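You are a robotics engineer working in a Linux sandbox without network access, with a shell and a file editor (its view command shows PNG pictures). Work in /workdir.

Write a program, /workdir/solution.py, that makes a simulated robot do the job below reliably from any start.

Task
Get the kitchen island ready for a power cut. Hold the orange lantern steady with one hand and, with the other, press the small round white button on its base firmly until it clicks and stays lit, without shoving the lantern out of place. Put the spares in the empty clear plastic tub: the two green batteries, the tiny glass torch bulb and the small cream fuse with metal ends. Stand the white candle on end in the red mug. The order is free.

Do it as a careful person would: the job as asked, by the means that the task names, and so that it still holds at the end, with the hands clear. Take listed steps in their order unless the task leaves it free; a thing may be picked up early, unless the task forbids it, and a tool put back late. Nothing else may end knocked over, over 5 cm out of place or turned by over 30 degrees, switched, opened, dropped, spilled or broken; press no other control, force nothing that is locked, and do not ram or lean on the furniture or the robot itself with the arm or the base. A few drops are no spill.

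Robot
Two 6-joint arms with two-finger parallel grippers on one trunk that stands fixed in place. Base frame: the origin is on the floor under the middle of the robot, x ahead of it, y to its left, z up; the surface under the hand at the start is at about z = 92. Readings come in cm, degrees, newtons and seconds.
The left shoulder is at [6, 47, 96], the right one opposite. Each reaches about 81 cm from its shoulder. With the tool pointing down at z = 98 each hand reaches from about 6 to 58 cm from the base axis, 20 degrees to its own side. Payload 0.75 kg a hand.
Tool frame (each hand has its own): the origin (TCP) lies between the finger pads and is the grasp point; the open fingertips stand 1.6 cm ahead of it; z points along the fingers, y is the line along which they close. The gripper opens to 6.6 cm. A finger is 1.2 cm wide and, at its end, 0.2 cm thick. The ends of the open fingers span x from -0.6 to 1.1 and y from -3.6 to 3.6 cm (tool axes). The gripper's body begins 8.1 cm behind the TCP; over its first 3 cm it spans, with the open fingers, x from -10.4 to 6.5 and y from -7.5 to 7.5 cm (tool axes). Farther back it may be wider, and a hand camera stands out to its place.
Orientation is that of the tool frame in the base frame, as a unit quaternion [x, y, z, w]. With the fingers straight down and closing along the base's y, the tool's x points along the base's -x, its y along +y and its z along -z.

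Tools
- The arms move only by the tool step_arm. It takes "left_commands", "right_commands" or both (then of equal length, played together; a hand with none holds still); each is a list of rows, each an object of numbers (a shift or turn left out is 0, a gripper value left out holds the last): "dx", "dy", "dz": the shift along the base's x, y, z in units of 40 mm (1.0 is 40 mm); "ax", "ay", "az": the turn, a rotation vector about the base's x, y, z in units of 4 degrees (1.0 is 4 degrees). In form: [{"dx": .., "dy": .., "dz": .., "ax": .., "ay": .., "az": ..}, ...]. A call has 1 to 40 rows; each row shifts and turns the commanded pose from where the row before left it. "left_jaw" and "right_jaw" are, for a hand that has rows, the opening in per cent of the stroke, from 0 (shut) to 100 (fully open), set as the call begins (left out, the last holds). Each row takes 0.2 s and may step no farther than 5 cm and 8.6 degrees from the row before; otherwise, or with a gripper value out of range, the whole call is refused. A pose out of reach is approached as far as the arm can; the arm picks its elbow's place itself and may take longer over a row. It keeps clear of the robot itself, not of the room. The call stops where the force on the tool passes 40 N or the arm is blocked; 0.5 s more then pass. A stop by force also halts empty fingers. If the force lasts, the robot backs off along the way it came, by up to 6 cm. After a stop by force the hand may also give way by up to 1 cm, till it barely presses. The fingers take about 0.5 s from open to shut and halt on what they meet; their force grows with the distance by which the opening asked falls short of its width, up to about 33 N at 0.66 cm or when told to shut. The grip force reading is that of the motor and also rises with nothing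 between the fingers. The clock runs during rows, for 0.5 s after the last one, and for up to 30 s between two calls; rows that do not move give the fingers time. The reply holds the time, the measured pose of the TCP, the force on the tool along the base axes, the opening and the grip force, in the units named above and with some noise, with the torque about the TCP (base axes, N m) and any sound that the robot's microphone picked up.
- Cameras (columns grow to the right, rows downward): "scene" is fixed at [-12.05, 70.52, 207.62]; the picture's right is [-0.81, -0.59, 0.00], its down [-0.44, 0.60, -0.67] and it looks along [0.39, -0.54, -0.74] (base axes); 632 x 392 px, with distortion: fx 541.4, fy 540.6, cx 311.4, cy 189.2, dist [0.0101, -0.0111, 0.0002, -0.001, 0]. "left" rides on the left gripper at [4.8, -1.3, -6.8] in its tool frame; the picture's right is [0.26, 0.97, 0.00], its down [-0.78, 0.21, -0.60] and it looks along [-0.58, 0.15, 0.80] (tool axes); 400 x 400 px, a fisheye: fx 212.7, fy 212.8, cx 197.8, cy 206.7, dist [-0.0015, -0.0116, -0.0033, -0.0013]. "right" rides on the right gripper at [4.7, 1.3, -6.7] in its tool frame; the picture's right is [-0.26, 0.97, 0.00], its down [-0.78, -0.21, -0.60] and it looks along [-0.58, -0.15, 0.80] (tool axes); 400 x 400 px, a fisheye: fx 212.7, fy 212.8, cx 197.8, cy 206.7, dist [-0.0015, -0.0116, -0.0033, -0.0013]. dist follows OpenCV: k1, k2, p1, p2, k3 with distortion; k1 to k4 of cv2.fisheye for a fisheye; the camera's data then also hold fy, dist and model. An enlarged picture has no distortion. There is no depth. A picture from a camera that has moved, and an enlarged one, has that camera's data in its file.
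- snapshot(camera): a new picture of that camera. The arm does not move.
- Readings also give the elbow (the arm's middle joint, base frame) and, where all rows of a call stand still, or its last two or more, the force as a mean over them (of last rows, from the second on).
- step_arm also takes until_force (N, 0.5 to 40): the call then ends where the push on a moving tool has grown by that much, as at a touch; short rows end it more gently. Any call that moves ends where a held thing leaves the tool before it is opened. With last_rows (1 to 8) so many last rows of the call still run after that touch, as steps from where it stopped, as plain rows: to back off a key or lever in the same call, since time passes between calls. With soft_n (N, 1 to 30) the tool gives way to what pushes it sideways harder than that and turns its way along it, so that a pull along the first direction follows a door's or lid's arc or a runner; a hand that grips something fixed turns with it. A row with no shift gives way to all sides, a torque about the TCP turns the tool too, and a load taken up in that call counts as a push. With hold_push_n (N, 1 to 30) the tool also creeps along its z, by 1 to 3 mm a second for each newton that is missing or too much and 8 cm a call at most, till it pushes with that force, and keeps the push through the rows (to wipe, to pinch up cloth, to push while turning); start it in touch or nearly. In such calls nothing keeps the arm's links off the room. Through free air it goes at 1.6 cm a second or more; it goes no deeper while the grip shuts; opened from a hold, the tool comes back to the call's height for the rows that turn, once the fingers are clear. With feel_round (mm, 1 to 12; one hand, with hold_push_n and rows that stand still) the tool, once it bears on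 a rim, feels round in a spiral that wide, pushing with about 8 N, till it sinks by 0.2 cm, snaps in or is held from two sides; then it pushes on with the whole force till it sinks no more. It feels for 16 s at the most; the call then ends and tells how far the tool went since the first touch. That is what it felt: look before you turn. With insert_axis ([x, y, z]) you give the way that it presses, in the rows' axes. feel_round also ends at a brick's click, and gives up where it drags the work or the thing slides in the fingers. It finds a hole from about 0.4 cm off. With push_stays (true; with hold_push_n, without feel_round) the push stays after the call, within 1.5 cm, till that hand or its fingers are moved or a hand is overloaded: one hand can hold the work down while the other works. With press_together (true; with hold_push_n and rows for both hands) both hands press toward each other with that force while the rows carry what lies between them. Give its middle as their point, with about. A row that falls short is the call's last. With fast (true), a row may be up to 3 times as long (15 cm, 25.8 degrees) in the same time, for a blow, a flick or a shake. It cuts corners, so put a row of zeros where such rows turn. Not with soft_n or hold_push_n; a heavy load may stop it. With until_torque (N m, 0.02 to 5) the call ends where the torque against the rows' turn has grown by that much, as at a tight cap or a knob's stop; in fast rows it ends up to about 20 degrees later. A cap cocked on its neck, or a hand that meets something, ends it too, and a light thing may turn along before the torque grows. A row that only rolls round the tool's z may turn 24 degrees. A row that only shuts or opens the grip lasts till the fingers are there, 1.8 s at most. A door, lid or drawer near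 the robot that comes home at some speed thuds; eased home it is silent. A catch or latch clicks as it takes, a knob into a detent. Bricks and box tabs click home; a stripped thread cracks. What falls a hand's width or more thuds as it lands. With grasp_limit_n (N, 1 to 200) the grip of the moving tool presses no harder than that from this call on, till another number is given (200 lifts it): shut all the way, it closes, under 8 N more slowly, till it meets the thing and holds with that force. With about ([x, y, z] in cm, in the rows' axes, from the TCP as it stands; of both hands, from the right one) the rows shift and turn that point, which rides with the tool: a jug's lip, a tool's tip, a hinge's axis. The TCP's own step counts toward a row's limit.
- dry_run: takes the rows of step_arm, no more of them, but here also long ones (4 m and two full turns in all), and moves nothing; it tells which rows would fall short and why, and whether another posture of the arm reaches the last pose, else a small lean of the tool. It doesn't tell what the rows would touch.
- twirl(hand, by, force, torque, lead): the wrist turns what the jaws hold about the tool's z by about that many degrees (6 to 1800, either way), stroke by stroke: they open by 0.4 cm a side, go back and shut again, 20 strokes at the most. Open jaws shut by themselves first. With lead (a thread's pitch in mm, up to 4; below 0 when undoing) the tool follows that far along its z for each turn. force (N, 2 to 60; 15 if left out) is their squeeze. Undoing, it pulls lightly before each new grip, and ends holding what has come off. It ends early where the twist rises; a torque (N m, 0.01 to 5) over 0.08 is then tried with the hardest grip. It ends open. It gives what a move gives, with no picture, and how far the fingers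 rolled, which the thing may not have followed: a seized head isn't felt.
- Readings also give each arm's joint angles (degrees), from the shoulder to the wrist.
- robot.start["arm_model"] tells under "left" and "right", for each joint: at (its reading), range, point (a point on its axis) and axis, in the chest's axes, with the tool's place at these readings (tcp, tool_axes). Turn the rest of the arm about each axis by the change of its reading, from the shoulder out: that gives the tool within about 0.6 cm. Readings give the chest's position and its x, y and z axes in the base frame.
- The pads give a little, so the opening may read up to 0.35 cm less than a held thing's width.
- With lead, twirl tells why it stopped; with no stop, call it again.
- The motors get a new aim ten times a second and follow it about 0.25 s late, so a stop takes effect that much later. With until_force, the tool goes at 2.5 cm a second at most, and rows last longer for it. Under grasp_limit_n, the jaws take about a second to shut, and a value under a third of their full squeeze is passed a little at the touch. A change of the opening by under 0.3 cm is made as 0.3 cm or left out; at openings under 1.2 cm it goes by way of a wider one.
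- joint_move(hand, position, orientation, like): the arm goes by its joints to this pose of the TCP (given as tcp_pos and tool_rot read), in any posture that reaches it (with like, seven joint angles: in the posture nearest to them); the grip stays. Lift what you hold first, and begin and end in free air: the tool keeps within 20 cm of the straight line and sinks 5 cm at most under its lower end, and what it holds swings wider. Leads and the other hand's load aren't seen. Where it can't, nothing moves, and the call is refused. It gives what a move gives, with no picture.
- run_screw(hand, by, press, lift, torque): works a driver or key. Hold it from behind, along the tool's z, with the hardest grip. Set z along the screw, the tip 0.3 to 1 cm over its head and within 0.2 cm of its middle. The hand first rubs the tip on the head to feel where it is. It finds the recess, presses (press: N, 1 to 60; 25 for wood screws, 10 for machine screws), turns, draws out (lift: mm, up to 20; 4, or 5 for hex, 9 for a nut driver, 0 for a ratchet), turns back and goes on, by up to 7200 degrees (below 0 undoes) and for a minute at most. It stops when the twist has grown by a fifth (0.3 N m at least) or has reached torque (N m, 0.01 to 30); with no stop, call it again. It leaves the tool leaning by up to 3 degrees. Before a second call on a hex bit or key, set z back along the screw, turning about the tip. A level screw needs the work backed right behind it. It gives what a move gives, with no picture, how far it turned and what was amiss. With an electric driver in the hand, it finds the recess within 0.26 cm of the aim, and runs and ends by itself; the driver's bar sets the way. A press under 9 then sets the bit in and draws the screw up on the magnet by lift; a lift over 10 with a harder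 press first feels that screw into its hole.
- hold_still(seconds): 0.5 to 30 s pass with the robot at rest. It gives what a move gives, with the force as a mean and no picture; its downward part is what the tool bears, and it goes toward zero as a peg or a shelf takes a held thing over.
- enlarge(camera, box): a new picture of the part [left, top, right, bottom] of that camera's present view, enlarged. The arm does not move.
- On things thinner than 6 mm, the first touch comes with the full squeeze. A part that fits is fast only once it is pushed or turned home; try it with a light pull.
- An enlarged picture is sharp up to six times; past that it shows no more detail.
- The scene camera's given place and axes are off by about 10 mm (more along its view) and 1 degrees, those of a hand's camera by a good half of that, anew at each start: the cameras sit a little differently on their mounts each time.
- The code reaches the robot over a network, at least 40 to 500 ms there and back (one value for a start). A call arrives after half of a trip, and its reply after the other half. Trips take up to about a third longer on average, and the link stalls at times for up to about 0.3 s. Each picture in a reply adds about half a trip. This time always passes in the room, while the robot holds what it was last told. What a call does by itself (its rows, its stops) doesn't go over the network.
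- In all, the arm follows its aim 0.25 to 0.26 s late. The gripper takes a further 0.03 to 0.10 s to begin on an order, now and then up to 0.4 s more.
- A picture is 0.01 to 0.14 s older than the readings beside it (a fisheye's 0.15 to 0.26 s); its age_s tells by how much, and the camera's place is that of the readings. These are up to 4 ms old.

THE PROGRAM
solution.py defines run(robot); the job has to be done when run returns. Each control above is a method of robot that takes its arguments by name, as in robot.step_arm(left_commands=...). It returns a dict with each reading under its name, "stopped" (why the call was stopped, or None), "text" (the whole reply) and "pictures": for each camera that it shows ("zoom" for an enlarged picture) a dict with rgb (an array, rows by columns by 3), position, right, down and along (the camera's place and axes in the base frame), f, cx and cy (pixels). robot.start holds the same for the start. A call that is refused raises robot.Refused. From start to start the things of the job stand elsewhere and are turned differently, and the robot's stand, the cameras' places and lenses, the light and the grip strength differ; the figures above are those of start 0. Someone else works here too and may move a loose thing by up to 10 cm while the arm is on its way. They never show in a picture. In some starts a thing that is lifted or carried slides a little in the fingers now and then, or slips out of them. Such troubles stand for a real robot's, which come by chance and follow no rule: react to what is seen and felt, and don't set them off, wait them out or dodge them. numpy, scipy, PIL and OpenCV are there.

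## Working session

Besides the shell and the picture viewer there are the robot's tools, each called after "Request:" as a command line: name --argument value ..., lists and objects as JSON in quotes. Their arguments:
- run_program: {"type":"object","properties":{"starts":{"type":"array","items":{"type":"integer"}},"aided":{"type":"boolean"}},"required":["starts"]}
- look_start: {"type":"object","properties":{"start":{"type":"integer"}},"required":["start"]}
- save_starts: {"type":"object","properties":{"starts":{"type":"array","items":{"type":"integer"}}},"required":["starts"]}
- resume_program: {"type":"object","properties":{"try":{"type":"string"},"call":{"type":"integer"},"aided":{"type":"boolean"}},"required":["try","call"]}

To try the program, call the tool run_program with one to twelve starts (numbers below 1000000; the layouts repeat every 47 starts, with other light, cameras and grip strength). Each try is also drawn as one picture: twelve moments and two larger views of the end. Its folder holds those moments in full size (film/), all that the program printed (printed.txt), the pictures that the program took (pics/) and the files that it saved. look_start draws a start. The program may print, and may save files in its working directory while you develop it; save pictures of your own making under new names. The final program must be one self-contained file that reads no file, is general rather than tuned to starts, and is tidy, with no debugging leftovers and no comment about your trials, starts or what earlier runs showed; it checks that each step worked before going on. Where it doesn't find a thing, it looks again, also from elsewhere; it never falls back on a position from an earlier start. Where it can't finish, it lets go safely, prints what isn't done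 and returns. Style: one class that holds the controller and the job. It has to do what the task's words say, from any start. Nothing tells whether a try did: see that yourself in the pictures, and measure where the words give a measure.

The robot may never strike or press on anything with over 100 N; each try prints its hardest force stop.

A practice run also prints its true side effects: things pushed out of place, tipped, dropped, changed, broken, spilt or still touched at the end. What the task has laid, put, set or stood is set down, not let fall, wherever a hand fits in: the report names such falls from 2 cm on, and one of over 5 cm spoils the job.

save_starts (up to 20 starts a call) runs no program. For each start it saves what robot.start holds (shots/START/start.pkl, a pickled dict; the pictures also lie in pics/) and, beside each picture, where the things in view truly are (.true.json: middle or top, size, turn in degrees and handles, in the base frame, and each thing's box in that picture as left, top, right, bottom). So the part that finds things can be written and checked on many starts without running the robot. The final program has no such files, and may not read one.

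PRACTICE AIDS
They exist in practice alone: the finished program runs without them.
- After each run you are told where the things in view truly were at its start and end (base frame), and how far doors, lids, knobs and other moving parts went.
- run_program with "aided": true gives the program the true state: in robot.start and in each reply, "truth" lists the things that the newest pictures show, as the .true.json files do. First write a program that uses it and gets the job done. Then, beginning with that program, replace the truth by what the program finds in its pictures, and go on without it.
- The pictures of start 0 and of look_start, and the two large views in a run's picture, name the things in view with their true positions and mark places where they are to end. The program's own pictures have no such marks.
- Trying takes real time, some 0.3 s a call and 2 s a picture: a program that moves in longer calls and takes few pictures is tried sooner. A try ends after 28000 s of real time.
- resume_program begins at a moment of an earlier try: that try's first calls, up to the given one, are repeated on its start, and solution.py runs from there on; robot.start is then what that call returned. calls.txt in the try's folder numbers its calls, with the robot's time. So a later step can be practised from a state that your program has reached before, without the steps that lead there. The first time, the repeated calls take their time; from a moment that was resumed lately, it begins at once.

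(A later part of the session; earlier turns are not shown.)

View /workdir/runs/055_start20036/film.png

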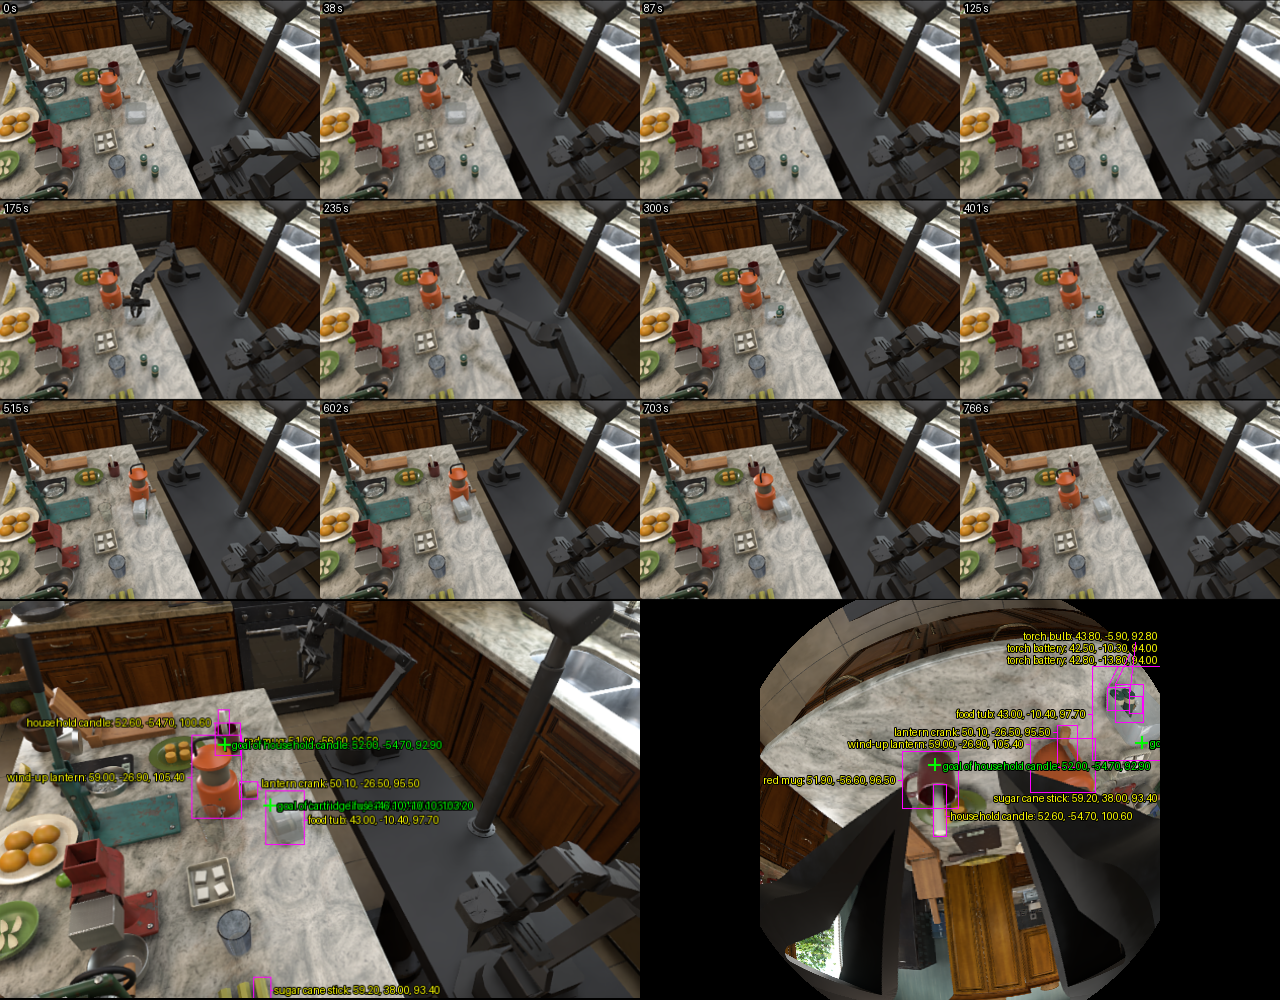

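```bash
cd /workdir && wc -l src/*.py && cat src/80_lantern.py
```

```text
    42 src/00_head.py
   246 src/10_geom.py
   263 src/20_views.py
   138 src/30_things.py
   271 src/35_find.py
   296 src/40_ctrl.py
   214 src/50_see.py
   145 src/60_track.py
   288 src/70_carry.py
   246 src/80_lantern.py
    50 src/90_main.py
     4 src/99_run.py
  2203 total

    # -- the lantern

    def plan_press(self, lantern, count=30000):
        """The cheapest way to hold the lantern, at some pose, with one hand and press its button with the other."""
        others = self.standing([self.known("lantern")]) + [MAST]
        body, plans = thing_solids(lantern), []
        for presser in self.arms:
            holder = self.other(presser)
            tcp, tool, cost = presses(lantern, self.random, count)
            way, reach = self.reach_costs(presser, tcp, tool, 5 * heading(lantern.yaw - 90), strength=6)
            solids = others + [eased(part, on(lantern, BUTTON)) for part in body]
            cost = self.with_gaps(presser, way, cost + reach, solids, 0, most=count // 6)
            best = cost.argmin()
            if np.isfinite(cost[best]):
                presser_solids = [solid for q in way[[0, -1], best] for solid in arm_solids(presser, q)]
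                holds = self.rate_grasps(holder, lantern, others + body + presser_solids,
                                         strength=3, count=count // 3 + 3000, lifting=False)
                if len(holds.cost):
                    hold = among(holds, holds.cost.argmin())
                    plans.append(SimpleNamespace(presser=presser, tool=tool[best], posture=way[-1, best],
                                                 grasp=hold, cost=cost[best] + hold.cost))
        return cheapest(plans)

    def plan_shift(self, lantern, goal):
        """The cheapest clear way for the lantern to a pose: the poses along it, where it may rest, and its lift.

        It needs no lift for a turn, which can take it a little way too.
        """
        solids = self.standing([lantern]) + [lambda p: p[..., 0] - self.edge + 8]
        shift, swing, plans = goal.centre - lantern.centre, wrap(goal.yaw - lantern.yaw), []
        for swing in (swing, swing - 360 * np.sign(swing))[:1 + (abs(swing) > 100)]:
            share = np.linspace(0, 1, int(max(length(shift), abs(swing) / 6)) + 2)
            centres, yaws = lantern.centre + share[:, None] * shift, lantern.yaw + share * swing
            rooms = {lift: room_for("lantern", centres + 0.8 * lift * UP, about(2, yaws), solids) for lift in (0, 2, 7)}
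            needed, slides = min(1.0, rooms[0][0] - 0.2, rooms[0][-1] - 0.2), length(shift) < 0.8 + abs(swing) / 40
            plans += [SimpleNamespace(centres=centres, yaws=yaws, rests=rooms[0] > needed, lift=lift,
                                      cost=abs(swing) / 90 + 0.8 * length(shift) + 1.5 * lift)
                      for lift in rooms if rooms[lift].min() > needed and (lift or slides)]
        return cheapest(plans)

    def pressing_pose(self, lantern):
        """The pose, as near to its own as may be, at which the lantern can be held and its button reached."""
        plan = self.plan_press(lantern)
        best, least = lantern, plan.cost - 5 + 3 * self.misses if plan else np.inf
        distances = np.r_[np.zeros(40), np.sort(self.random.uniform(1, 22, 1200))]
        yaws = np.r_[np.linspace(0, 360, 40, endpoint=False), self.random.uniform(0, 360, 1200)]
        shifts = distances[:, None] * heading(self.random.uniform(0, 360, len(yaws)))
        centres = (self.lantern_place or lantern).centre + shifts
        reaches = np.array([length(centres + 10 * heading(yaws - 90) - arm.shoulder) for arm in self.arms])
        holds = np.array([length(centres - arm.shoulder) for arm in self.arms[::-1]])
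        room = room_for("lantern", centres, about(2, yaws), self.standing([lantern]))
        likely = (room > 1) & (centres[:, 0] > self.edge + 6.5) & ((reaches < 76) & (holds < 74)).any(0)
        for i in np.flatnonzero(likely):
            if 0.8 * distances[i] + 3 > least:
                break
            goal = make_thing("lantern", centres[i], yaws[i])
            shift = self.plan_shift(lantern, goal)
            plan = shift and shift.cost + 2.5 < least and self.plan_press(goal, 2400)
            if plan and plan.cost + shift.cost + 1 < least:
                cost = plan.cost + shift.cost + self.toil(lantern, shift)
                best, least = (goal, cost) if cost < least else (best, least)
        return best

    def toil(self, lantern, shift):
        """What the strokes cost that take the lantern all along a way. It is infinite if the arms cannot do so."""
        first, total = 0, 0.0
        while first < len(shift.yaws) - 1:
            stroke = cheapest(self.plan_stroke(arm, lantern, shift, first) for arm in self.arms)
            if stroke is None or total > 15:
                return np.inf
            first, total = stroke.last, total + 0.15 * stroke.cost * (stroke.last - first)
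        return total

    def plan_stroke(self, arm, lantern, shift, first=0):
        """The grasp with which an arm takes the lantern farthest and most easily along its way, from a step on."""
        solids, count = self.solids(arm, [lantern]), len(shift.yaws)
        start = make_thing("lantern", shift.centres[first], shift.yaws[first])
        grasp = self.rate_grasps(arm, start, solids + thing_solids(start), count=2500)
        q, going = grasp.way[:, 0], np.arange(len(grasp.cost))
        strain, costs = np.zeros(len(going)), np.full((count, len(going)), np.inf)
        for step in range(first, count):
            facing = about(2, shift.yaws[step])
            tcp, tool = shift.centres[step] + grasp.tcp[going] @ facing.T, facing @ grasp.tool[going]
            lifted, down, away = (self.solve(arm, tcp + offset, tool, np.sign(q[:, 4]))
                                  for offset in (shift.lift * UP, 0, grasp.back[going] @ facing.T))
            able = (comfort(arm, lifted) > 0) & (lifted[:, 2] - arm.crook > 34) & (np.abs(lifted - q).max(1) < 25)
            able[able] = self.gap(arm, lifted[able], solids, GRIPS["lantern"][1]) > 1.5
            strain[going] = np.maximum(strain[going], np.exp((62 + 25 * (shift.lift > 0) - lifted[:, 2]) / 12))
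            if shift.rests[step] and step > first:
                ends = going[able & (np.minimum(comfort(arm, down), comfort(arm, away)) > 0)]
                costs[step, ends] = (5 + grasp.cost + 6 * grasp.tool[:, 2, 1] ** 2 + strain)[ends] / (step - first)
            q, going = lifted[able], going[able]
        costs[-1] *= 0.7
        if not np.isfinite(costs).any():
            return None
        last, best = np.unravel_index(costs.argmin(), costs.shape)
        return SimpleNamespace(arm=arm, grasp=among(grasp, best), last=last, cost=costs[last, best])

    def follow_lantern(self, lantern, views):
        """Corrects the lantern's pose by some views, and tells whether they show how it is turned."""
        fits = [settle(settle(lantern, views, 1.5, self.random), views, 0.5, self.random),
                self.detect("lantern", views, lantern.centre, without=[lantern])]
        found = max(filter(None, fits), key=lambda fit: fit.score + 0.1 * turn_shows(fit, views))
        lantern.score, sure = found.score, turn_shows(found, views)
        if found.score > ENOUGH["lantern"]:
            lantern.centre, lantern.yaw = found.centre, found.yaw if sure or len(views) > 1 else lantern.yaw
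        return sure

    def see_lantern(self):
        """Finds the lantern's pose by the scene camera and, while that is in doubt, by the hands' cameras too."""
        lantern = self.obtain("lantern")
        views = [self.overview(lantern)]
        sure = self.follow_lantern(lantern, views)
        for arm in sorted(self.arms, key=lambda arm: -length(arm.shoulder - views[0].position)):
            if not sure:
                views += filter(None, [self.look_from_afar(arm, lantern.centre + 15 * UP, [lantern])])
                sure = self.follow_lantern(lantern, views)
                self.park(arm)
        return lantern

    def take_handle(self, arm, lantern, grasp):
        """Grips the lantern's handle, and gives the lantern's pose as that hand sees it."""
        planned = lantern.centre
        self.approach(arm, lantern, grasp)
        self.follow_lantern(lantern, [self.overview(lantern)])
        if length(lantern.centre - planned) > 1.5:
            raise Setback("the lantern has been moved")
        seen = settle(lantern, [self.glance(arm)], 0.5, self.random, free_height=True)
        if max(lantern.score, 1.4 * seen.score) < ENOUGH["lantern"]:
            raise Setback("the lantern does not show where it was")
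        if length(seen.centre - lantern.centre) > 1.3:
            seen = lantern
        self.lantern_place = self.lantern_place or make_thing("lantern", lantern.centre, lantern.yaw)
        self.close_in(arm, seen, grasp)
        self.grip(arm, lantern, grasp)
        return seen

    def move_lantern(self, lantern, goal, within):
        """Brings the lantern by its handle to within some cm of a pose, in as many strokes as it takes."""
        for strokes in range(8):
            apart, askew = length(goal.centre - lantern.centre), abs(wrap(goal.yaw - lantern.yaw))
            if apart < within + 0.15 * strokes and askew < 10 + strokes:
                return
            shift = self.plan_shift(lantern, goal)
            stroke = shift and cheapest(self.plan_stroke(arm, lantern, shift) for arm in self.arms)
            if stroke:
                self.stroke(lantern, shift, stroke)
                self.see_lantern()
            elif apart < 3:     # too far away to be lifted, it may yet be turned nearly where it stands
                goal = make_thing("lantern", 0.75 * goal.centre + 0.25 * lantern.centre, goal.yaw)
            else:
                raise Setback("there is no way to move the lantern")
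        raise Setback("the lantern does not come to its place")

    def stroke(self, lantern, shift, stroke):
        """Takes up most of the lantern's weight, moves it some steps along its way and lets go of it."""
        arm, steps = stroke.arm, slice(stroke.last + 1)
        lever = about(2, self.take_handle(arm, lantern, stroke.grasp).yaw) @ stroke.grasp.tcp
        (tcp, tool), turns = self.pose(arm), about(2, shift.yaws[steps] - shift.yaws[0])
        tcps = tcp - lever + turns @ lever + shift.centres[steps] - shift.centres[0] + shift.lift * UP
        self.bear(arm, RELIEF * UP, self.joints(arm))
        if shift.lift:
            self.glide(arm, tcps[0], tool, pace=0.4)
        self.follow(arm, self.solve(arm, tcps, turns @ tool, self.branch(arm))[1:], pace=0.4 if shift.lift else 0.9)
        if shift.lift:
            self.glide(arm, tcps[-1] + (1.2 - shift.lift) * UP, turns[-1] @ tool, within=0.3, pace=0.4)
        self.check_grip(arm)
        self.let_go_of_handle(arm)
        self.park(arm)

    def let_go_of_handle(self, arm):
        """Rests the lantern on the worktop where it is and takes the hand away."""
        grasp, (tcp, tool) = arm.held.grasp, self.pose(arm)
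        rest = np.r_[tcp[:2], self.pose(arm, arm.held.posture)[0][2]]
        if tcp[2] > rest[2] + 0.3:
            self.follow(arm, self.line(arm, rest, tool), pace=0.4)
        self.bear(arm, np.zeros(3), self.joints(arm))
        tcp, tool = self.pose(arm)
        arm.way_out = tcp + tool @ grasp.tool.T @ grasp.back, tool
        self.release(arm, GRIPS["lantern"][1])
        self.withdraw(arm)

    def find_button(self, arm, lantern, tool):
        """Brings a shut hand close before the button, locating that from two views on the way."""
        button, views = make_thing("button", lantern.centre, lantern.yaw), []
        inward = heading(lantern.yaw + 90)
        for back, spread in ((2.2, 0.9), (1.5, 0.5)):
            views.append(self.glance(arm))
            button = settle(button, views, spread, self.random, free_height=True)
            if button.score < ENOUGH["button"]:
                raise Setback("the button does not show")
            tcp = on(button, BUTTON) - touch_points(tool, inward)
            arm.way_out = tcp - 5 * inward, tool
            self.glide(arm, tcp - back * inward, tool, within=0.25)
        return tcp, inward

    def push_button(self, arm, tcp, inward):
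        """Feeds a fingertip forward until the button clicks, presses it home and eases off again."""
        tool, holder = self.pose(arm)[1], self.other(arm)
        for back in (1.0, 0.5):
            self.follow(arm, self.line(arm, tcp - back * inward, tool), pace=0.5)
        pushed, gained, deepest, steps = 0.0, 1.0, 1.4, 30
        while steps and (self.clicked or pushed < 24):
            q, (here, facing) = self.joints(arm), self.pose(arm)
            depth = (here - tcp) @ inward
            aside = here - tcp - depth * inward
            if length(aside) > 0.8 or depth > deepest:
                break
            goal = here - 0.4 * aside + 0.2 * (gained > 0.06) * inward
            step = wrap(self.solve(arm, goal, facing, self.branch(arm)) - q)
            if gained <= 0.06:
                step, pushed = step + joint_torques(arm, q, 2 * inward) / STIFFNESS, pushed + 2
            if pushed > 10 and not self.clicked:
                self.bear(holder, holder.burden - 2 * UP, holder.held.posture)
            self.shift_aim(arm, arm.aim + step)
            gained, steps = (self.pose(arm)[0] - here) @ inward, steps - 1
            if self.clicked:
                deepest, steps = min(deepest, depth + gained + 0.3), min(steps, 4)
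        self.shift_aim(arm, self.aim_for(arm, self.joints(arm)))

    def light_lantern(self):
        """Holds the lantern down by its handle and presses its button with the other hand."""
        if self.clicked:
            return
        lantern = self.see_lantern()
        self.move_lantern(lantern, self.pressing_pose(lantern), within=1.6)
        plan = self.plan_press(lantern)
        if plan is None:
            raise Setback("the hands cannot reach both handle and button")
        presser, holder = plan.presser, self.other(plan.presser)
        self.set_jaw(presser, 0)
        self.take_handle(holder, lantern, plan.grasp)
        self.misses += 1
        self.travel(presser, plan.posture)
        self.bear(holder, -12 * UP, holder.held.posture)
        self.push_button(presser, *self.find_button(presser, lantern, plan.tool))
        self.withdraw(presser)
        self.let_go_of_handle(holder)
        if not self.clicked:
            raise Setback("the button did not click")

    def restore_lantern(self):
        """Puts the lantern back as it stood, if it had to be turned or moved."""
        if self.lantern_place:
            self.move_lantern(self.see_lantern(), self.lantern_place, within=1.0)
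```

```bash
cd /workdir && cat src/00_head.py src/10_geom.py
```

```text
"""Gets the kitchen island ready for a power cut.

The scene camera's pictures are joined into a chart of the worktop's grain.
Each hand picture is matched to that chart, which tells where the hand truly
is. Things are found by fitting simple solids to their colours and edges, and
every move is planned against those solids.

Lengths are in cm, angles in degrees and forces in N, all in the base frame.
"""
from types import SimpleNamespace

import cv2
import numpy as np
from scipy.optimize import least_squares
from scipy.spatial.transform import Rotation

TOP = 92.0                              # height of the worktop
UP = np.array([0.0, 0.0, 1.0])
DOWN = np.diag([-1.0, 1.0, -1.0])       # the tool, pointing straight down
CELL = 0.12                             # size of a cell of the chart
CHART_LOW = np.array([20.0, -80.0])
CHART_SHAPE = (600, 1320)
WORK_LOW, WORK_HIGH = np.array([28.0, -62.0]), np.array([74.0, 60.0])
FREE_DEPTH = 28.0                       # of the worktop's front strip, which holds only the job's things

STROKE = 6.6                            # full opening of a gripper
TIP = np.array([0.25, 0.0, 1.6])        # middle of the fingertips, tool frame
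TIP_HALF_WIDTH = 0.5
JOINT_SPREAD = np.array([1.5, 1.0, 1.0, 4.0, 1.5, 2.0])    # likely errors of the joints' readings
STIFFNESS = np.array([6.0, 2.6, 7.0, 1.2, 0.9, 0.4])       # of the joints, N m a degree
JOINT_WEIGHTS = np.array([2.0, 1.5, 1.2, 0.5, 0.7, 0.3])   # how much each joint's turn sweeps
POSE_SPREAD = np.array([0.2, 0.2, 0.2, 0.5, 0.5, 0.5])     # likely errors of the pose once those are known

BAR = 26.2                              # height of the lantern's handle
BUTTON = np.array([0.0, -6.6, 4.5])     # middle of the button's face, lantern frame
TUB_STRAIGHT, TUB_CORNER, TUB_HEIGHT = 3.7, 2.2, 7.0
TUB_FLOOR, MUG_FLOOR = 0.4, 0.6
RELIEF = 6.0                            # share of the lantern's weight that a hand takes up to move it


class Setback(Exception):
    """A step did not work and may be tried afresh."""


# ---------------------------------------------------------------- geometry

def unit(v):
    v = np.asarray(v, float)
    return v / (np.linalg.norm(v, axis=-1, keepdims=True) + 1e-12)


def length(v):
    return np.sqrt(np.einsum("...i,...i", v, v))


def turn(vector):
    """The rotation matrix of a rotation vector."""
    return Rotation.from_rotvec(vector, degrees=True).as_matrix()


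def turn_between(start, end):
    """The rotation vector that takes one orientation to another."""
    return Rotation.from_matrix(end @ np.swapaxes(start, -1, -2)).as_rotvec(degrees=True)


def about(axis, angle):
    """Rotation matrices about the x (0), y (1) or z (2) axis."""
    angle = np.radians(angle)
    i, j = (axis + 1) % 3, (axis + 2) % 3
    matrix = np.zeros(np.shape(angle) + (3, 3))
    matrix[..., axis, axis] = 1
    matrix[..., i, i] = matrix[..., j, j] = np.cos(angle)
    matrix[..., j, i] = np.sin(angle)
    matrix[..., i, j] = -np.sin(angle)
    return matrix


def heading(angle):
    return about(2, angle)[..., 0]


def bearing(v):
    return np.degrees(np.arctan2(v[..., 1], v[..., 0]))


def wrap(angle):
    return (angle + 180) % 360 - 180


def frame(z, y):
    """Tool orientations that point along z and close as nearly as may be along y."""
    z = unit(z)
    x = unit(np.cross(y, z))
    return np.stack(np.broadcast_arrays(x, np.cross(z, x), z), axis=-1)


def at_height(point, height):
    return np.array([point[0], point[1], TOP + height])


def among(options, index):
    """Some or one of a set of options, whose properties are arrays."""
    return SimpleNamespace(**{name: values[index] for name, values in vars(options).items()})


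def cheapest(plans):
    """The cheapest of some plans, or None if none is possible."""
    return min((plan for plan in plans if plan and np.isfinite(plan.cost)), key=lambda plan: plan.cost, default=None)


def ring(centre, axis, radius, count=24):
    a = unit(np.cross(axis, UP if abs(unit(axis)[2]) < 0.9 else [1.0, 0, 0]))
    b = np.cross(unit(axis), a)
    angle = np.linspace(0, 2 * np.pi, count, endpoint=False)[:, None]
    return centre + radius * (a * np.cos(angle) + b * np.sin(angle))


# -------------------------------------------------------------- kinematics

def make_arm(name, start):
    """An arm's dimensions and state. Mirrored joints are given a common sense."""
    model = start["arm_model"][name]
    joints = [i for i, (low, high) in enumerate(model["range"]) if high > low]
    points, axes = np.array(model["point"])[joints], np.array(model["axis"])[joints]
    shoulder, elbow, wrist, tcp = points[1], points[2], points[4], np.array(model["tcp"])
    sense = np.ones(6)
    sense[[0, 3, 5]] = np.sign([axes[0] @ UP, axes[3] @ (wrist - elbow), axes[5] @ (tcp - wrist)])
    q = np.array(model["at"])[joints] * sense
    lean = np.degrees(np.arctan2((elbow - shoulder) @ heading(q[0]), (elbow - shoulder)[2]))
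    limits = np.sort(np.array(model["range"])[joints] * sense[:, None], axis=1)
    return SimpleNamespace(
        name=name, joints=joints, sense=sense, low=limits[:, 0], high=limits[:, 1],
        shoulder=shoulder + start["chest position"], crook=lean - q[1],
        links=length([elbow - shoulder, wrist - elbow, tcp - wrist]),
        way=np.ones(6), friction=np.full(6, 0.8), aim=None, burden=np.zeros(3),
        offsets=np.zeros(6), slip=np.zeros(6), fixes=[], lens=None, lens_axes=None, lens_error=np.zeros(3),
        opening=STROKE, held=None, way_out=None)


def chain(arm, q):
    """Elbow, wrist and TCP positions, and the forearm's and the tool's orientations."""
    q = np.asarray(q, float)
    swing = about(2, q[..., 0])
    elbow = arm.shoulder + arm.links[0] * (swing @ about(1, q[..., 1] + arm.crook))[..., 2]
    forearm = swing @ about(1, q[..., 1] + q[..., 2]) @ about(2, q[..., 3])
    wrist = elbow + arm.links[1] * forearm[..., 2]
    tool = forearm @ about(1, q[..., 4]) @ about(2, q[..., 5])
    return elbow, wrist, wrist + arm.links[2] * tool[..., 2], forearm, tool


def forward(arm, q):
    _, _, tcp, _, tool = chain(arm, q)
    return tcp, tool


def inverse(arm, tcp, tool, branch):
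    """Joint angles for tool poses; branch is the sign of the wrist's bend."""
    upper, lower, hand = arm.links
    reach = tcp - hand * tool[..., 2] - arm.shoulder
    span = length(reach)
    bend = np.arccos(np.clip((span ** 2 - upper ** 2 - lower ** 2) / (2 * upper * lower), -1, 1))
    lean = np.arccos(reach[..., 2] / span) - np.arctan2(lower * np.sin(bend), upper + lower * np.cos(bend))
    swing, lean, bend = bearing(reach), np.degrees(lean), np.degrees(bend)
    rest = np.swapaxes(about(2, swing) @ about(1, lean + bend), -1, -2) @ tool
    roll = np.arctan2(branch * rest[..., 1, 2], branch * rest[..., 0, 2])
    pitch = branch * np.arccos(np.clip(rest[..., 2, 2], -1, 1))
    spin = np.arctan2(branch * rest[..., 2, 1], -branch * rest[..., 2, 0])
    return np.stack([swing, lean - arm.crook, bend + arm.crook, *np.degrees([roll, pitch, spin])], axis=-1)


def comfort(arm, q):
    """Degrees to the nearest joint limit or singular posture; negative if there is none to spare."""
    motor = q - arm.offsets
    limits = np.minimum(motor - arm.low - 4, arm.high - 4 - motor).min(axis=-1)
    elbow = np.minimum(q[..., 2] - arm.crook - 27, 150 - q[..., 2])
    return np.minimum(limits, np.minimum(elbow, np.abs(q[..., 4]) - 11))


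def effort(start, end):
    """A small cost for going from one posture to another, most for bending the wrist the other way."""
    return np.abs(end - start) @ [1, 1, 1, 1, 1, 0.6] / 100 + (start[..., 4] * end[..., 4] < 0)


def joint_torques(arm, q, force):
    """The torques (N m) with which the fingertips exert a force."""
    elbow, wrist, tcp, forearm, tool = chain(arm, q)
    across = about(2, q[0])[:, 1]
    axes = np.array([UP, across, across, forearm[:, 2], forearm[:, 1], tool[:, 2]])
    levers = tcp + tool @ TIP - np.array([arm.shoulder, arm.shoulder, elbow, wrist, wrist, wrist])
    return np.cross(axes, levers) @ force / 100


def trail(arm, q, way):
    """How far the aim has to lead each joint that moves forward (way 1) or backward (-1)."""
    reach = length((chain(arm, q)[1] - arm.shoulder)[:2])
    sag = np.array([0, 0.3 + 0.018 * reach, 0.3, 0, 0.1, 0])
    return way * arm.friction * [0.2, 0.14 + 0.018 * reach, 0.45, 0.3, 0.3, 0.3] - sag


# -------------------------------------------------------------- collisions

def hand_spheres(arm, opening):
    """Spheres (x, y, z, radius) in the tool frame that cover the hand."""
    side = 1 if arm.shoulder[1] < 0 else -1
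    spheres = [(0, 0, -20, 4.0), (0, 0, -15.5, 3.8), (-1, 0, -11.5, 3.3), (-5, 0, -11.3, 2.2),
               (-8.2, 0, -11, 3.2), (5.2, 1.45 * side, -7.6, 1.4), (3.3, 1.45 * side, -8.1, 0.8)]
    spheres += [(x, y, -8.5, 1.45) for x in (-1.2, 1.2) for y in np.linspace(-6.4, 6.4, 7)]
    for back, radius in ((0.15, 0.15), (0.7, 0.26), (1.4, 0.4), (2.3, 0.58), (3.5, 0.82), (5.0, 1.12), (7.0, 1.3)):
        spread = min(TIP_HALF_WIDTH + 0.35 * back, 2.8) - radius
        middle = TIP[0] * max(0.0, 1 - back / 7)
        spheres += [(middle + x, sign * (opening / 2 + radius), TIP[2] - back, radius)
                    for x in (-spread, 0, spread) for sign in (-1, 1)]
    return np.array(spheres, float)


def arm_spheres(arm, q, opening, load=None):
    """Centres and radii of the spheres that cover an arm, its hand and the load, given as spheres in the tool frame."""
    elbow, wrist, tcp, _, tool = chain(arm, q)
    local = hand_spheres(arm, opening)
    if load is not None:
        local = np.vstack([local, load])
    hand = tcp[..., None, :] + local[:, :3] @ np.swapaxes(tool, -1, -2)
    links = [arm.shoulder + (elbow - arm.shoulder) * t for t in (0.6, 0.8, 1.0)]
    links += [elbow + (wrist - elbow) * t for t in (0.17, 0.33, 0.5, 0.67, 0.83)]
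    centres = np.concatenate([np.stack(links, axis=-2), hand], axis=-2)
    return centres, np.r_[np.full(len(links), 3.8), local[:, 3]]


def box_distance(a, b):
    """Signed distance from a rectangle, given how far a point lies beyond each pair of sides."""
    return np.hypot(np.maximum(a, 0), np.maximum(b, 0)) + np.minimum(np.maximum(a, b), 0)


def cylinder(start, end, radius):
    """A cylinder with flat ends, as a distance function."""
    axis, middle, half = unit(end - start), (start + end) / 2, length(end - start) / 2

    def distance(p):
        along = (p - middle) @ axis
        return box_distance(length(p - middle - along[..., None] * axis) - radius, np.abs(along) - half)
    return distance


def rod(start, end, radius):
    """A rod with round ends, as a distance function."""
    def distance(p):
        along = np.clip(np.sum((p - start) * (end - start), axis=-1) / (length(end - start) ** 2 + 1e-9), 0, 1)
        return length(p - start - along[..., None] * (end - start)) - radius
    return distance


MAST = rod(np.array([-3.0, 0, TOP]), np.array([-3.0, 0, 200]), 9.0)


def worktop(p):
    return p[..., 2] - TOP


def eased(solid, point, radius=3.0):
    """A solid that gives way round a point where the fingertips are meant to come close."""
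    return lambda p: solid(p) + radius / 2 * np.exp(-(length(p - point) / radius) ** 4)


def clearance(centres, radii, solids):
    """The least gap between sets of spheres and any of the solids."""
    gap = np.full(centres.shape[:-2], 8.0)
    for solid in solids:
        if centres.size and solid(centres[..., ::9, :]).min() < 22:
            gap = np.minimum(gap, (solid(centres) - radii).min(axis=-1))
    return gap


def arm_solids(arm, q):
    """An arm at rest, as solids for the other one to avoid."""
    elbow, wrist, tcp, _, tool = chain(arm, q)
    half = arm.opening / 2 + 1
    rods = [((0, 0, -20), (0, 0, -11.5), 4.0), ((-3, 0, -11), (-8.2, 0, -11), 3.2),
            ((0, -6, -8.5), (0, 6, -8.5), 2.7), ((0, 0, -8), (5.2, 0, -7.6), 2.9),
            ((0, -half, -4.5), (0, half, -4.5), 3.0), ((0, -half, 0.3), (0, half, 0.3), 1.4)]
    return ([rod(arm.shoulder, elbow, 4.5), rod(elbow, wrist, 4.0)]
            + [rod(tcp + tool @ start, tcp + tool @ end, radius) for start, end, radius in rods])


def own_gap(arm, q, centres, radii):
    """The gap between a hand, with its load, and the links of its own arm."""
    elbow, wrist = (point[..., None, :] for point in chain(arm, q)[:2])
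    links = [rod(elbow, wrist, 2.8), rod(arm.shoulder, elbow, 4.0), rod(arm.shoulder - 12 * UP, arm.shoulder, 9.0)]
    return clearance(centres[..., 11:, :], radii[11:], links)
```

```bash
cd /workdir && cat src/40_ctrl.py src/90_main.py
```

```text
# ----------------------------------------------------------------- the job

class PowerCutJob:
    """Drives both arms, keeps track of the things and does the job."""

    def __init__(self, robot):
        self.robot, self.reply = robot, robot.start
        self.random = np.random.default_rng(0)
        self.arms = [make_arm(name, robot.start) for name in ("left", "right")]
        for arm in self.arms:
            camera, (tcp, tool) = make_view(robot.start["pictures"][arm.name]), self.read_pose(arm)
            arm.lens, arm.lens_axes = (camera.position - tcp) @ tool, tool.T @ camera.axes
        self.scene_error = np.zeros(6)
        self.chart = np.zeros(CHART_SHAPE, np.float32)
        self.edge = WORK_LOW[0]
        self.things, self.last_seen, self.vain_searches, self.let_go = [], {}, [], None
        self.lantern_place, self.misses, self.clicked = None, 0, False

    # -- readings

    def call(self, control, **arguments):
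        """Uses one of the robot's controls and keeps its readings. A click at the held lantern is its button's."""
        reply = getattr(self.robot, control)(**arguments)
        if "left_tcp_pos" in reply:
            self.reply = reply
        if "click" in str(reply.get("heard")) and any(map(self.holds_lantern, self.arms)):
            self.clicked = True
        return reply

    def other(self, arm):
        return self.arms[arm is self.arms[0]]

    def holds_lantern(self, arm):
        return arm.held is not None and arm.held.thing.kind == "lantern"

    def width(self, arm):
        return self.reply[f"{arm.name}_width"]

    def read_pose(self, arm):
        return (np.array(self.reply[f"{arm.name}_tcp_pos"]),
                Rotation.from_quat(self.reply[f"{arm.name}_tool_rot"]).as_matrix())

    def read_joints(self, arm, pose=None):
        """The motors' angles, refined by the tool's pose, which reads more finely."""
        q = np.array(self.reply[f"{arm.name}_joint angles"])[arm.joints] * arm.sense
        fine = inverse(arm, *(pose or self.read_pose(arm)), np.sign(q[4]))
        return fine if np.abs(fine - q).max() < 1.0 else q

    def joints(self, arm):
        return self.read_joints(arm) + arm.offsets

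    def pose(self, arm, q=None):
        """The best estimate of the tool's true pose."""
        tcp, tool = forward(arm, self.joints(arm) if q is None else q)
        return tcp + arm.slip[:3], turn(arm.slip[3:]) @ tool

    def branch(self, arm):
        return np.sign(self.joints(arm)[4])

    def solve(self, arm, tcp, tool, branch):
        return inverse(arm, tcp - arm.slip[:3], turn(-arm.slip[3:]) @ tool, branch)

    # -- moving

    def send(self, arm, aims, rest=1, **options):
        """Leads the aim through some joint angles, the first of which it is at."""
        tcp, tool = forward(arm, np.array(aims))
        steps = np.hstack([np.diff(tcp, axis=0), turn_between(tool[:-1], tool[1:])]) if len(aims) > 1 else []
        rows = []
        for step in steps:
            parts = int(max(length(step[:3]) / 4.8, length(step[3:]) / 8.3)) + 1
            rows += [dict(zip(("dx", "dy", "dz", "ax", "ay", "az"), (step / 4 / parts).tolist()))] * parts
        rows += [{"dx": 0.0}] * rest
        for first in range(0, len(rows), 40):
            reply = self.call("step_arm", **{f"{arm.name}_commands": rows[first:first + 40]}, **options)
            if reply["stopped"]:
                for each in self.arms:      # a stop puts the aims where the arms are
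                    each.burden, each.way = np.zeros(3), np.zeros(6)
                    each.aim = self.aim_for(each, self.joints(each))
                raise Setback(f"the {arm.name} arm was stopped: {reply['stopped']}")
        return reply

    def aim_for(self, arm, q):
        """The aim that brings the soft joints to a posture, against their friction and the arm's burden."""
        return q - arm.offsets + trail(arm, q, arm.way) + joint_torques(arm, q, arm.burden) / STIFFNESS

    def drive(self, arm, path, pace=2.8, **options):
        """Follows a path of joint angles through free air at some cm a row."""
        last = turned = self.joints(arm)
        aims = [self.aim_for(arm, last)]
        for goal in path:
            tcp, tool = forward(arm, np.linspace(last, goal, 9))
            extent = max(length(np.diff(tcp, axis=0)).sum(), length(turn_between(tool[:-1], tool[1:])).sum() / 2.4,
                         np.abs(goal - last).max() / 2.8)
            for q in np.linspace(last, goal, int(extent / pace) + 2)[1:]:
                clear = np.abs(q - turned) > 0.08
                arm.way, turned = np.where(clear, np.sign(q - turned), arm.way), np.where(clear, q, turned)
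                aims.append(self.aim_for(arm, q))
            last = goal
        self.send(arm, aims, **options)
        arm.aim = self.aim_for(arm, self.joints(arm))

    def calibrate_friction(self, arm):
        """Rocks all joints a little and sets the leads by the motion that is lost on turning back."""
        middle, lost = self.joints(arm), []
        for way in (1, -1, 1):
            goal = middle + way * np.array([1.2, -1.8, 2.0, 2.0, 2.0, 2.0])
            self.drive(arm, [goal], pace=0.7)
            lost.append((goal - self.joints(arm)) / (trail(arm, middle, arm.way) - trail(arm, middle, -arm.way)))
        arm.friction = np.clip(0.9 * arm.friction * (1 + np.mean(lost[1:], axis=0)), 0.2, 1.6)

    def shift_aim(self, arm, aim):
        """Moves an arm's aim, whether or not the joints can follow."""
        aims, arm.aim = np.linspace(arm.aim, aim, 4), aim
        return self.send(arm, aims, rest=2)

    def bear(self, arm, force, q):
        """Makes the fingertips exert a force on what they touch at a posture, or less if the strain reads high."""
        change = joint_torques(arm, q, force - arm.burden)
        arm.way = np.where(np.abs(change) > 0.02, np.sign(change), arm.way)
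        for arm.burden in np.linspace(arm.burden, force, 2 + int(length(force - arm.burden) / 5) * force.any())[1:]:
            if length(self.shift_aim(arm, self.aim_for(arm, q))[f"{arm.name}_mean force"]) > 24:
                break

    def line(self, arm, tcp, tool):
        """Joint angles along the straight way to a tool pose."""
        start, facing = self.pose(arm)
        swing = turn_between(facing, tool)
        share = np.linspace(0, 1, int(max(length(tcp - start), length(swing) / 3)) + 2)[1:, None]
        return self.solve(arm, start + share * (tcp - start), turn(share * swing) @ facing, self.branch(arm))

    def follow(self, arm, path, pace):
        """Drives along the joint angles of a tool's way. It is a setback if a joint would have to swing round."""
        if np.abs(np.diff(np.vstack([self.joints(arm), path]), axis=0)).max() > 25:
            raise Setback(f"the {arm.name} arm cannot move straight there")
        self.drive(arm, path, pace)

    def glide(self, arm, tcp, tool, within=0.4, pace=1.0):
        """Moves the tool straight to a pose, leg by leg, and corrects what the soft joints leave over."""
        owed = np.zeros(6)
        for _ in range(len(self.line(arm, tcp, tool)) // 3 + 3):
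            path = self.line(arm, tcp, tool)[:4]
            self.follow(arm, path, pace)
            (reached, facing), owed = self.pose(arm), owed + path[-1] - self.joints(arm)
            if length(reached - self.pose(arm, self.joints(arm) + owed)[0]) > 1.8:
                self.send(arm, [arm.aim + owed, arm.aim])
                raise Setback(f"something is in the {arm.name} hand's way")
            if length(reached - tcp) < within and length(turn_between(facing, tool)) < 8 * within:
                break

    def withdraw(self, arm):
        """Takes a hand back out the way it went in, at the second try if need be."""
        way_out, arm.way_out = arm.way_out, None
        if way_out:
            try:
                self.glide(arm, *way_out, within=0.8)
            except Setback:
                self.glide(arm, *way_out, within=0.8)

    def set_jaw(self, arm, opening, force=200):
        """Opens or shuts a gripper and gives the width it comes to."""
        self.send(arm, [self.joints(arm)], rest=6 if force < 200 else 3, grasp_limit_n=force,
                  **{f"{arm.name}_jaw": float(np.clip(100 * opening / STROKE, 0, 100))})
        arm.opening = self.width(arm)
        return arm.opening

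    # -- planning

    def solids(self, arm, without=()):
        """All that an arm has to keep clear of, but for the worktop. A lost thing may be anywhere round its place."""
        other = self.other(arm)
        lost = [cylinder(spot, spot + 9 * UP, 15) for kind, spot in self.last_seen.items()
                if kind in TALL and self.missing(kind) and kind not in self.vain_searches]
        return arm_solids(other, self.joints(other)) + [MAST] + self.standing(without) + lost

    def standing(self, without=()):
        """The solids that stand on the worktop."""
        back = back_of_worktop(self.edge)
        for thing in self.things:
            if thing.kind != "lantern" and thing.centre[0] > self.edge + FREE_DEPTH - 5:
                back = eased(back, thing.centre + 4 * UP, 6)
        return [back] + [solid for thing in self.besides(without) for solid in thing_solids(thing)]

    def besides(self, without):
        return [thing for thing in self.things if not any(thing is left_out for left_out in without)]

    def gaps(self, arm, q, solids, opening=None):
        """The gaps that postures leave to each of the solids, to the worktop and to the arm itself.

        The hand counts as it is, or as empty if an opening is given. Its fingertips may near the worktop.
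        """
        load = arm.held.spheres if arm.held and opening is None else None
        centres, radii = arm_spheres(arm, q, arm.opening if opening is None else opening, load)
        surface = eased(worktop, forward(arm, q)[0][..., None, :])
        return np.array([clearance(centres, radii, [solid]) for solid in solids + [surface]]
                        + [own_gap(arm, q, centres, radii) + 1.5])

    def gap(self, arm, q, solids, opening=None):
        return self.gaps(arm, q, solids, opening).min(0)

    def route(self, arm, goal, margin=2.5):
        """A clear path of straight legs in joint space, or None. Near its ends it may be as tight as they are."""
        start, solids = self.joints(arm), self.solids(arm)
        ends = np.array([start, goal])
        end_tcps, end_gaps = forward(arm, ends)[0], self.gaps(arm, ends, solids)

        def clear(a, b):
            q = np.linspace(a, b, int(np.abs(b - a).max() / 2.5) + 3)
            tcp = forward(arm, q)[0]
            away = length(tcp[:, None] - end_tcps)
            allowed = np.minimum(margin, (end_gaps[:, None] - 0.3 + 0.12 * away).min(2))
            needed = np.maximum(allowed.min(0), np.minimum(allowed, 0.8))
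            inward = np.minimum(self.edge + 4 if arm.held else 10, (end_tcps[:, 0] - 2 + 0.1 * away).min(1))
            upward = np.minimum(TOP + 11, (end_tcps[:, 2] - 1.5 + 0.15 * away).min(1))
            return ((tcp[:, 0] > inward) & (tcp[:, 2] > upward)).all() and (self.gaps(arm, q, solids) > needed).all()

        def apart(a, b):
            return length(JOINT_WEIGHTS * (a - b))

        def link(paths, via):
            nearest = sorted(paths[1:], key=lambda path: apart(path[-1], via))[:2]
            return next((path + [via] for path in paths[:1] + nearest if clear(path[-1], via)), None)

        if clear(start, goal):
            return [goal]
        outward, homeward = [[start]], [[goal]]
        for spread in (12, 25, 8, 45):
            share = np.clip(self.random.uniform(-0.2, 1.2, (500, 1)), 0, 1)
            vias = start + share * (goal - start) + self.random.normal(0, spread, (500, 6)) / JOINT_WEIGHTS
            vias = vias[comfort(arm, vias) > 0]
            vias = vias[self.gap(arm, vias, solids) > margin]
            for via in vias[np.argsort(apart(vias, start) + apart(vias, goal))][:50]:
                out, back = link(outward, via), link(homeward, via)
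                if out and back:
                    return out[1:] + back[-2::-1]
                outward, homeward = outward + [out] * bool(out), homeward + [back] * bool(back)
        return None

    def travel(self, arm, goal, path=None):
        """Moves an arm to a posture by a clear way."""
        path = path or self.route(arm, goal)
        if path is None:
            raise Setback(f"the {arm.name} arm has no clear way")
        self.drive(arm, path)
        if np.abs(self.joints(arm) - goal).max() > 8:
            motor = goal - arm.offsets
            tcp, tool = forward(arm, motor)
            self.call("joint_move", hand=arm.name, position=tcp.tolist(),
                      orientation=Rotation.from_matrix(tool).as_quat().tolist(),
                      like=np.insert(motor * arm.sense, 2, 0).tolist())

    def postures(self, arm, tcp, tool):
        """For each tool pose, the more comfortable of the wrist's two postures, and its comfort."""
        both = np.array([self.solve(arm, tcp, tool, branch) for branch in (1, -1)])
        ease = comfort(arm, both)
        bent_down = (ease[0] > 3) & (np.abs(both[0, ..., 3]) < 125) | (ease[0] >= ease[1])
        return np.where(bent_down[..., None], both[0], both[1]), np.where(bent_down, ease[0], ease[1])

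    def reach_costs(self, arm, tcp, tool, back, strength=0.0):
        """The postures on the straight way to tool poses from a little back, and what their joint angles cost.

        With strength, a bent elbow is worth more: a stretched arm cannot tell force from friction.
        """
        q = self.postures(arm, tcp, tool)[0]
        way = np.array([q] + [self.solve(arm, tcp + share * back, tool, np.sign(q[:, 4])) for share in (0.2, 0.55, 1)])
        ease = np.where(np.abs(np.diff(way, axis=0)).max((0, 2)) < 25, comfort(arm, way).min(0), -1)
        costs = 1.5 * np.exp(-np.abs(ease) / 5) + strength * np.exp((40 - q[:, 2]) / 12) + 0.5 * (q[:, 4] < 0)
        return way, np.where(ease > 0, costs, np.inf)

    def with_gaps(self, arm, way, costs, solids, opening, most=1500):
        """Adds what the closeness of the solids costs. Only some of the cheaper ways are checked and stay in."""
        tried = np.argsort(costs + 2 * self.random.gumbel(size=len(costs)))[:min(most, np.isfinite(costs).sum())]
        gap = np.zeros(len(costs))
        gap[tried] = np.inf
        for q in way:
            tried = tried[gap[tried] > 0.25]
            gap[tried] = np.minimum(gap[tried], self.gap(arm, q[tried], solids, opening))
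        return np.where(gap > 0.25, costs + 5 * np.exp(-np.abs(gap) / 0.7), np.inf)

    def rest_posture(self, arm):
        """The folded posture that hides least of the worktop from the scene camera."""
        swings = np.sign(arm.shoulder[1]) * np.arange(-15, 91, 15)
        postures = np.array([[swing, -35, 95, 0, 100, 0] for swing in swings], float)
        camera = self.robot.start["pictures"]["scene"]["position"]
        rays = unit(plane_grid(WORK_LOW, (WORK_HIGH - WORK_LOW).astype(int) // 4, cell=4).reshape(-1, 3) - camera)
        centres, radii = arm_spheres(arm, postures, STROKE)
        miss = length(np.cross((centres - camera)[:, :, None], rays)) - radii[:, None]
        return postures[np.argmin((miss < 2).any(1).sum(1) + np.abs(swings) / 15)]

    def park(self, arm):
        """Folds an arm away, unless it holds something."""
        goal = self.rest_posture(arm)
        if not arm.held and np.abs(self.joints(arm) - goal).max() > 12:
            self.travel(arm, goal)

    # -- the job as a whole

    def recover(self):
        """Brings the hands clear of the things and the empty ones to rest, and looks for things that have moved."""
        self.call("hold_still", seconds=1.0)
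        for arm in sorted(self.arms, key=lambda arm: arm.held is not None):
            self.check_grip(arm)
            if self.holds_lantern(arm):
                self.let_go_of_handle(arm)
            self.withdraw(arm)
        for arm in self.arms:
            self.park(arm)
        self.review()

    def attempt(self, step, *arguments, tries=10):
        """Carries out a step, afresh after each setback, and tells whether it worked."""
        for _ in range(tries):
            try:
                if self.things:
                    self.recover()
                step(*arguments)
                return True
            except Exception as trouble:
                self.report(trouble)
        return False

    def report(self, trouble):
        print(f"Setback: {trouble}.")

    def run(self):
        """Does the whole job, comes back once to the steps that failed, and prints what is not done."""
        steps = {"put the fuse in the tub": (self.deliver, "fuse", "tub"),
                 "put the bulb in the tub": (self.deliver, "bulb", "tub"),
                 "put one battery in the tub": (self.deliver, "battery", "tub"),
                 "put the other battery in the tub": (self.deliver, "battery", "tub", 2),
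                 "stand the candle in the mug": (self.deliver, "candle", "mug"),
                 "light the lantern": (self.light_lantern,)}
        undone = list(steps)
        if self.attempt(self.survey, tries=3):
            for name in 2 * undone:
                if name in undone and self.attempt(*steps[name]):
                    undone.remove(name)
                elif name in undone and not self.attempt(self.unload):
                    break
            if not self.attempt(self.restore_lantern, tries=12):
                undone.append("put the lantern back as it stood")
            if not self.attempt(self.unload, tries=12):
                undone.append("clear the hands")
        print("Not done: " + "; ".join(undone) + "." if undone else "The job is done.")
```

```bash
cd /workdir && cat dev/pp.py; awk '$2>395 && $2<520' runs/055_start20036/calls.txt | tr '\n' ';'; ls runs/055_start20036/pics | grep png | tr '\n' ' ' | tail -c 1200
```

```text
import sys,glob,numpy as np,cv2
ims=[]
for a in sys.argv[1:]:
    if '_' in a: run=a; continue
    f=glob.glob(f'/workdir/runs/{run}/pics/{int(a):03d}_*.png')[0]; p=cv2.imread(f); s=400/max(p.shape[:2]); p=cv2.resize(p,None,fx=s,fy=s,interpolation=cv2.INTER_AREA)
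    q=np.zeros((400,400,3),np.uint8); q[:p.shape[0],:p.shape[1]]=p[:400,:400]; ims.append(cv2.putText(q,run[-2:]+':'+a,(2,16),0,0.6,(0,255,0),2))
c=min(4,len(ims))
while len(ims)%c: ims.append(np.zeros((400,400,3),np.uint8))
cv2.imwrite('/tmp/a.png',np.vstack([np.hstack(ims[i:i+c]) for i in range(0,len(ims),c)]))
230 395.1 s step_arm;231 395.1 s snapshot;232 401.1 s step_arm;233 401.1 s enlarge;234 402.9 s hold_still;235 403.0 s snapshot;236 403.2 s enlarge;237 410.9 s step_arm;238 414.5 s step_arm;239 414.6 s enlarge;240 415.2 s snapshot;241 416.9 s step_arm;242 418.5 s step_arm;243 419.9 s step_arm;244 421.5 s step_arm;245 423.1 s step_arm;246 425.1 s step_arm;247 426.7 s step_arm;248 435.3 s step_arm;249 439.6 s step_arm;250 440.9 s step_arm;251 442.6 s step_arm;252 444.1 s step_arm;253 445.9 s step_arm;254 447.5 s step_arm;255 448.9 s step_arm;256 451.9 s step_arm;257 452.0 s enlarge;258 456.6 s step_arm;259 459.4 s step_arm;260 459.5 s enlarge;261 460.1 s snapshot;262 461.8 s step_arm;263 463.4 s step_arm;264 464.8 s step_arm;265 474.7 s step_arm;266 479.1 s step_arm;267 480.6 s step_arm;268 482.2 s step_arm;269 483.8 s step_arm;270 483.9 s snapshot;271 485.8 s step_arm;272 486.7 s step_arm;273 488.3 s hold_still;274 490.5 s step_arm;275 491.5 s step_arm;276 492.9 s step_arm;277 493.9 s step_arm;278 495.4 s hold_still;279 497.0 s step_arm;280 498.4 s step_arm;281 500.0 s step_arm;282 501.6 s step_arm;283 510.9 s step_arm;284 512.6 s step_arm;285 515.4 s step_arm;286 515.4 s snapshot;287 515.7 s enlarge;_right.png 035_zoom.png 038_scene.png 042_right.png 044_right.png 051_scene.png 053_left.png 056_zoom.png 059_right.png 061_right.png 069_right.png 070_zoom.png 088_right.png 090_zoom.png 092_scene.png 094_right.png 098_right.png 106_right.png 107_zoom.png 125_right.png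 127_zoom.png 130_scene.png 133_left.png 135_left.png 142_left.png 143_zoom.png 156_left.png 158_zoom.png 160_scene.png 163_left.png 165_left.png 172_left.png 173_zoom.png 186_left.png 189_zoom.png 191_scene.png 193_right.png 196_scene.png 198_right.png 200_zoom.png 202_right.png 203_zoom.png 205_right.png 206_zoom.png 210_right.png 213_right.png 224_scene.png 226_right.png 227_zoom.png 229_right.png 230_zoom.png 232_right.png 233_zoom.png 235_right.png 238_right.png 245_right.png 247_right.png 248_right.png 249_zoom.png 264_right.png 267_zoom.png 269_scene.png 270_zoom.png 273_zoom.png 274_right.png 293_zoom.png 296_zoom.png 297_right.png 307_left.png 324_scene.png 325_zoom.png 328_zoom.png 329_right.png 340_left.png 342_left.png 364_scene.png 365_zoom.png 367_right.png 370_zoom.png 371_right.png 393_zoom.png 395_zoom.png 396_right.png 415_scene.png 416_zoom.png 418_zoom.png 419_right.png 440_zoom.png 442_scene.png 
```

```bash
cd /workdir && python3 dev/pp.py 055_start20036 269 273 274 293 296 297 307 324 325 328 329 340
```

```text
(no output)
```

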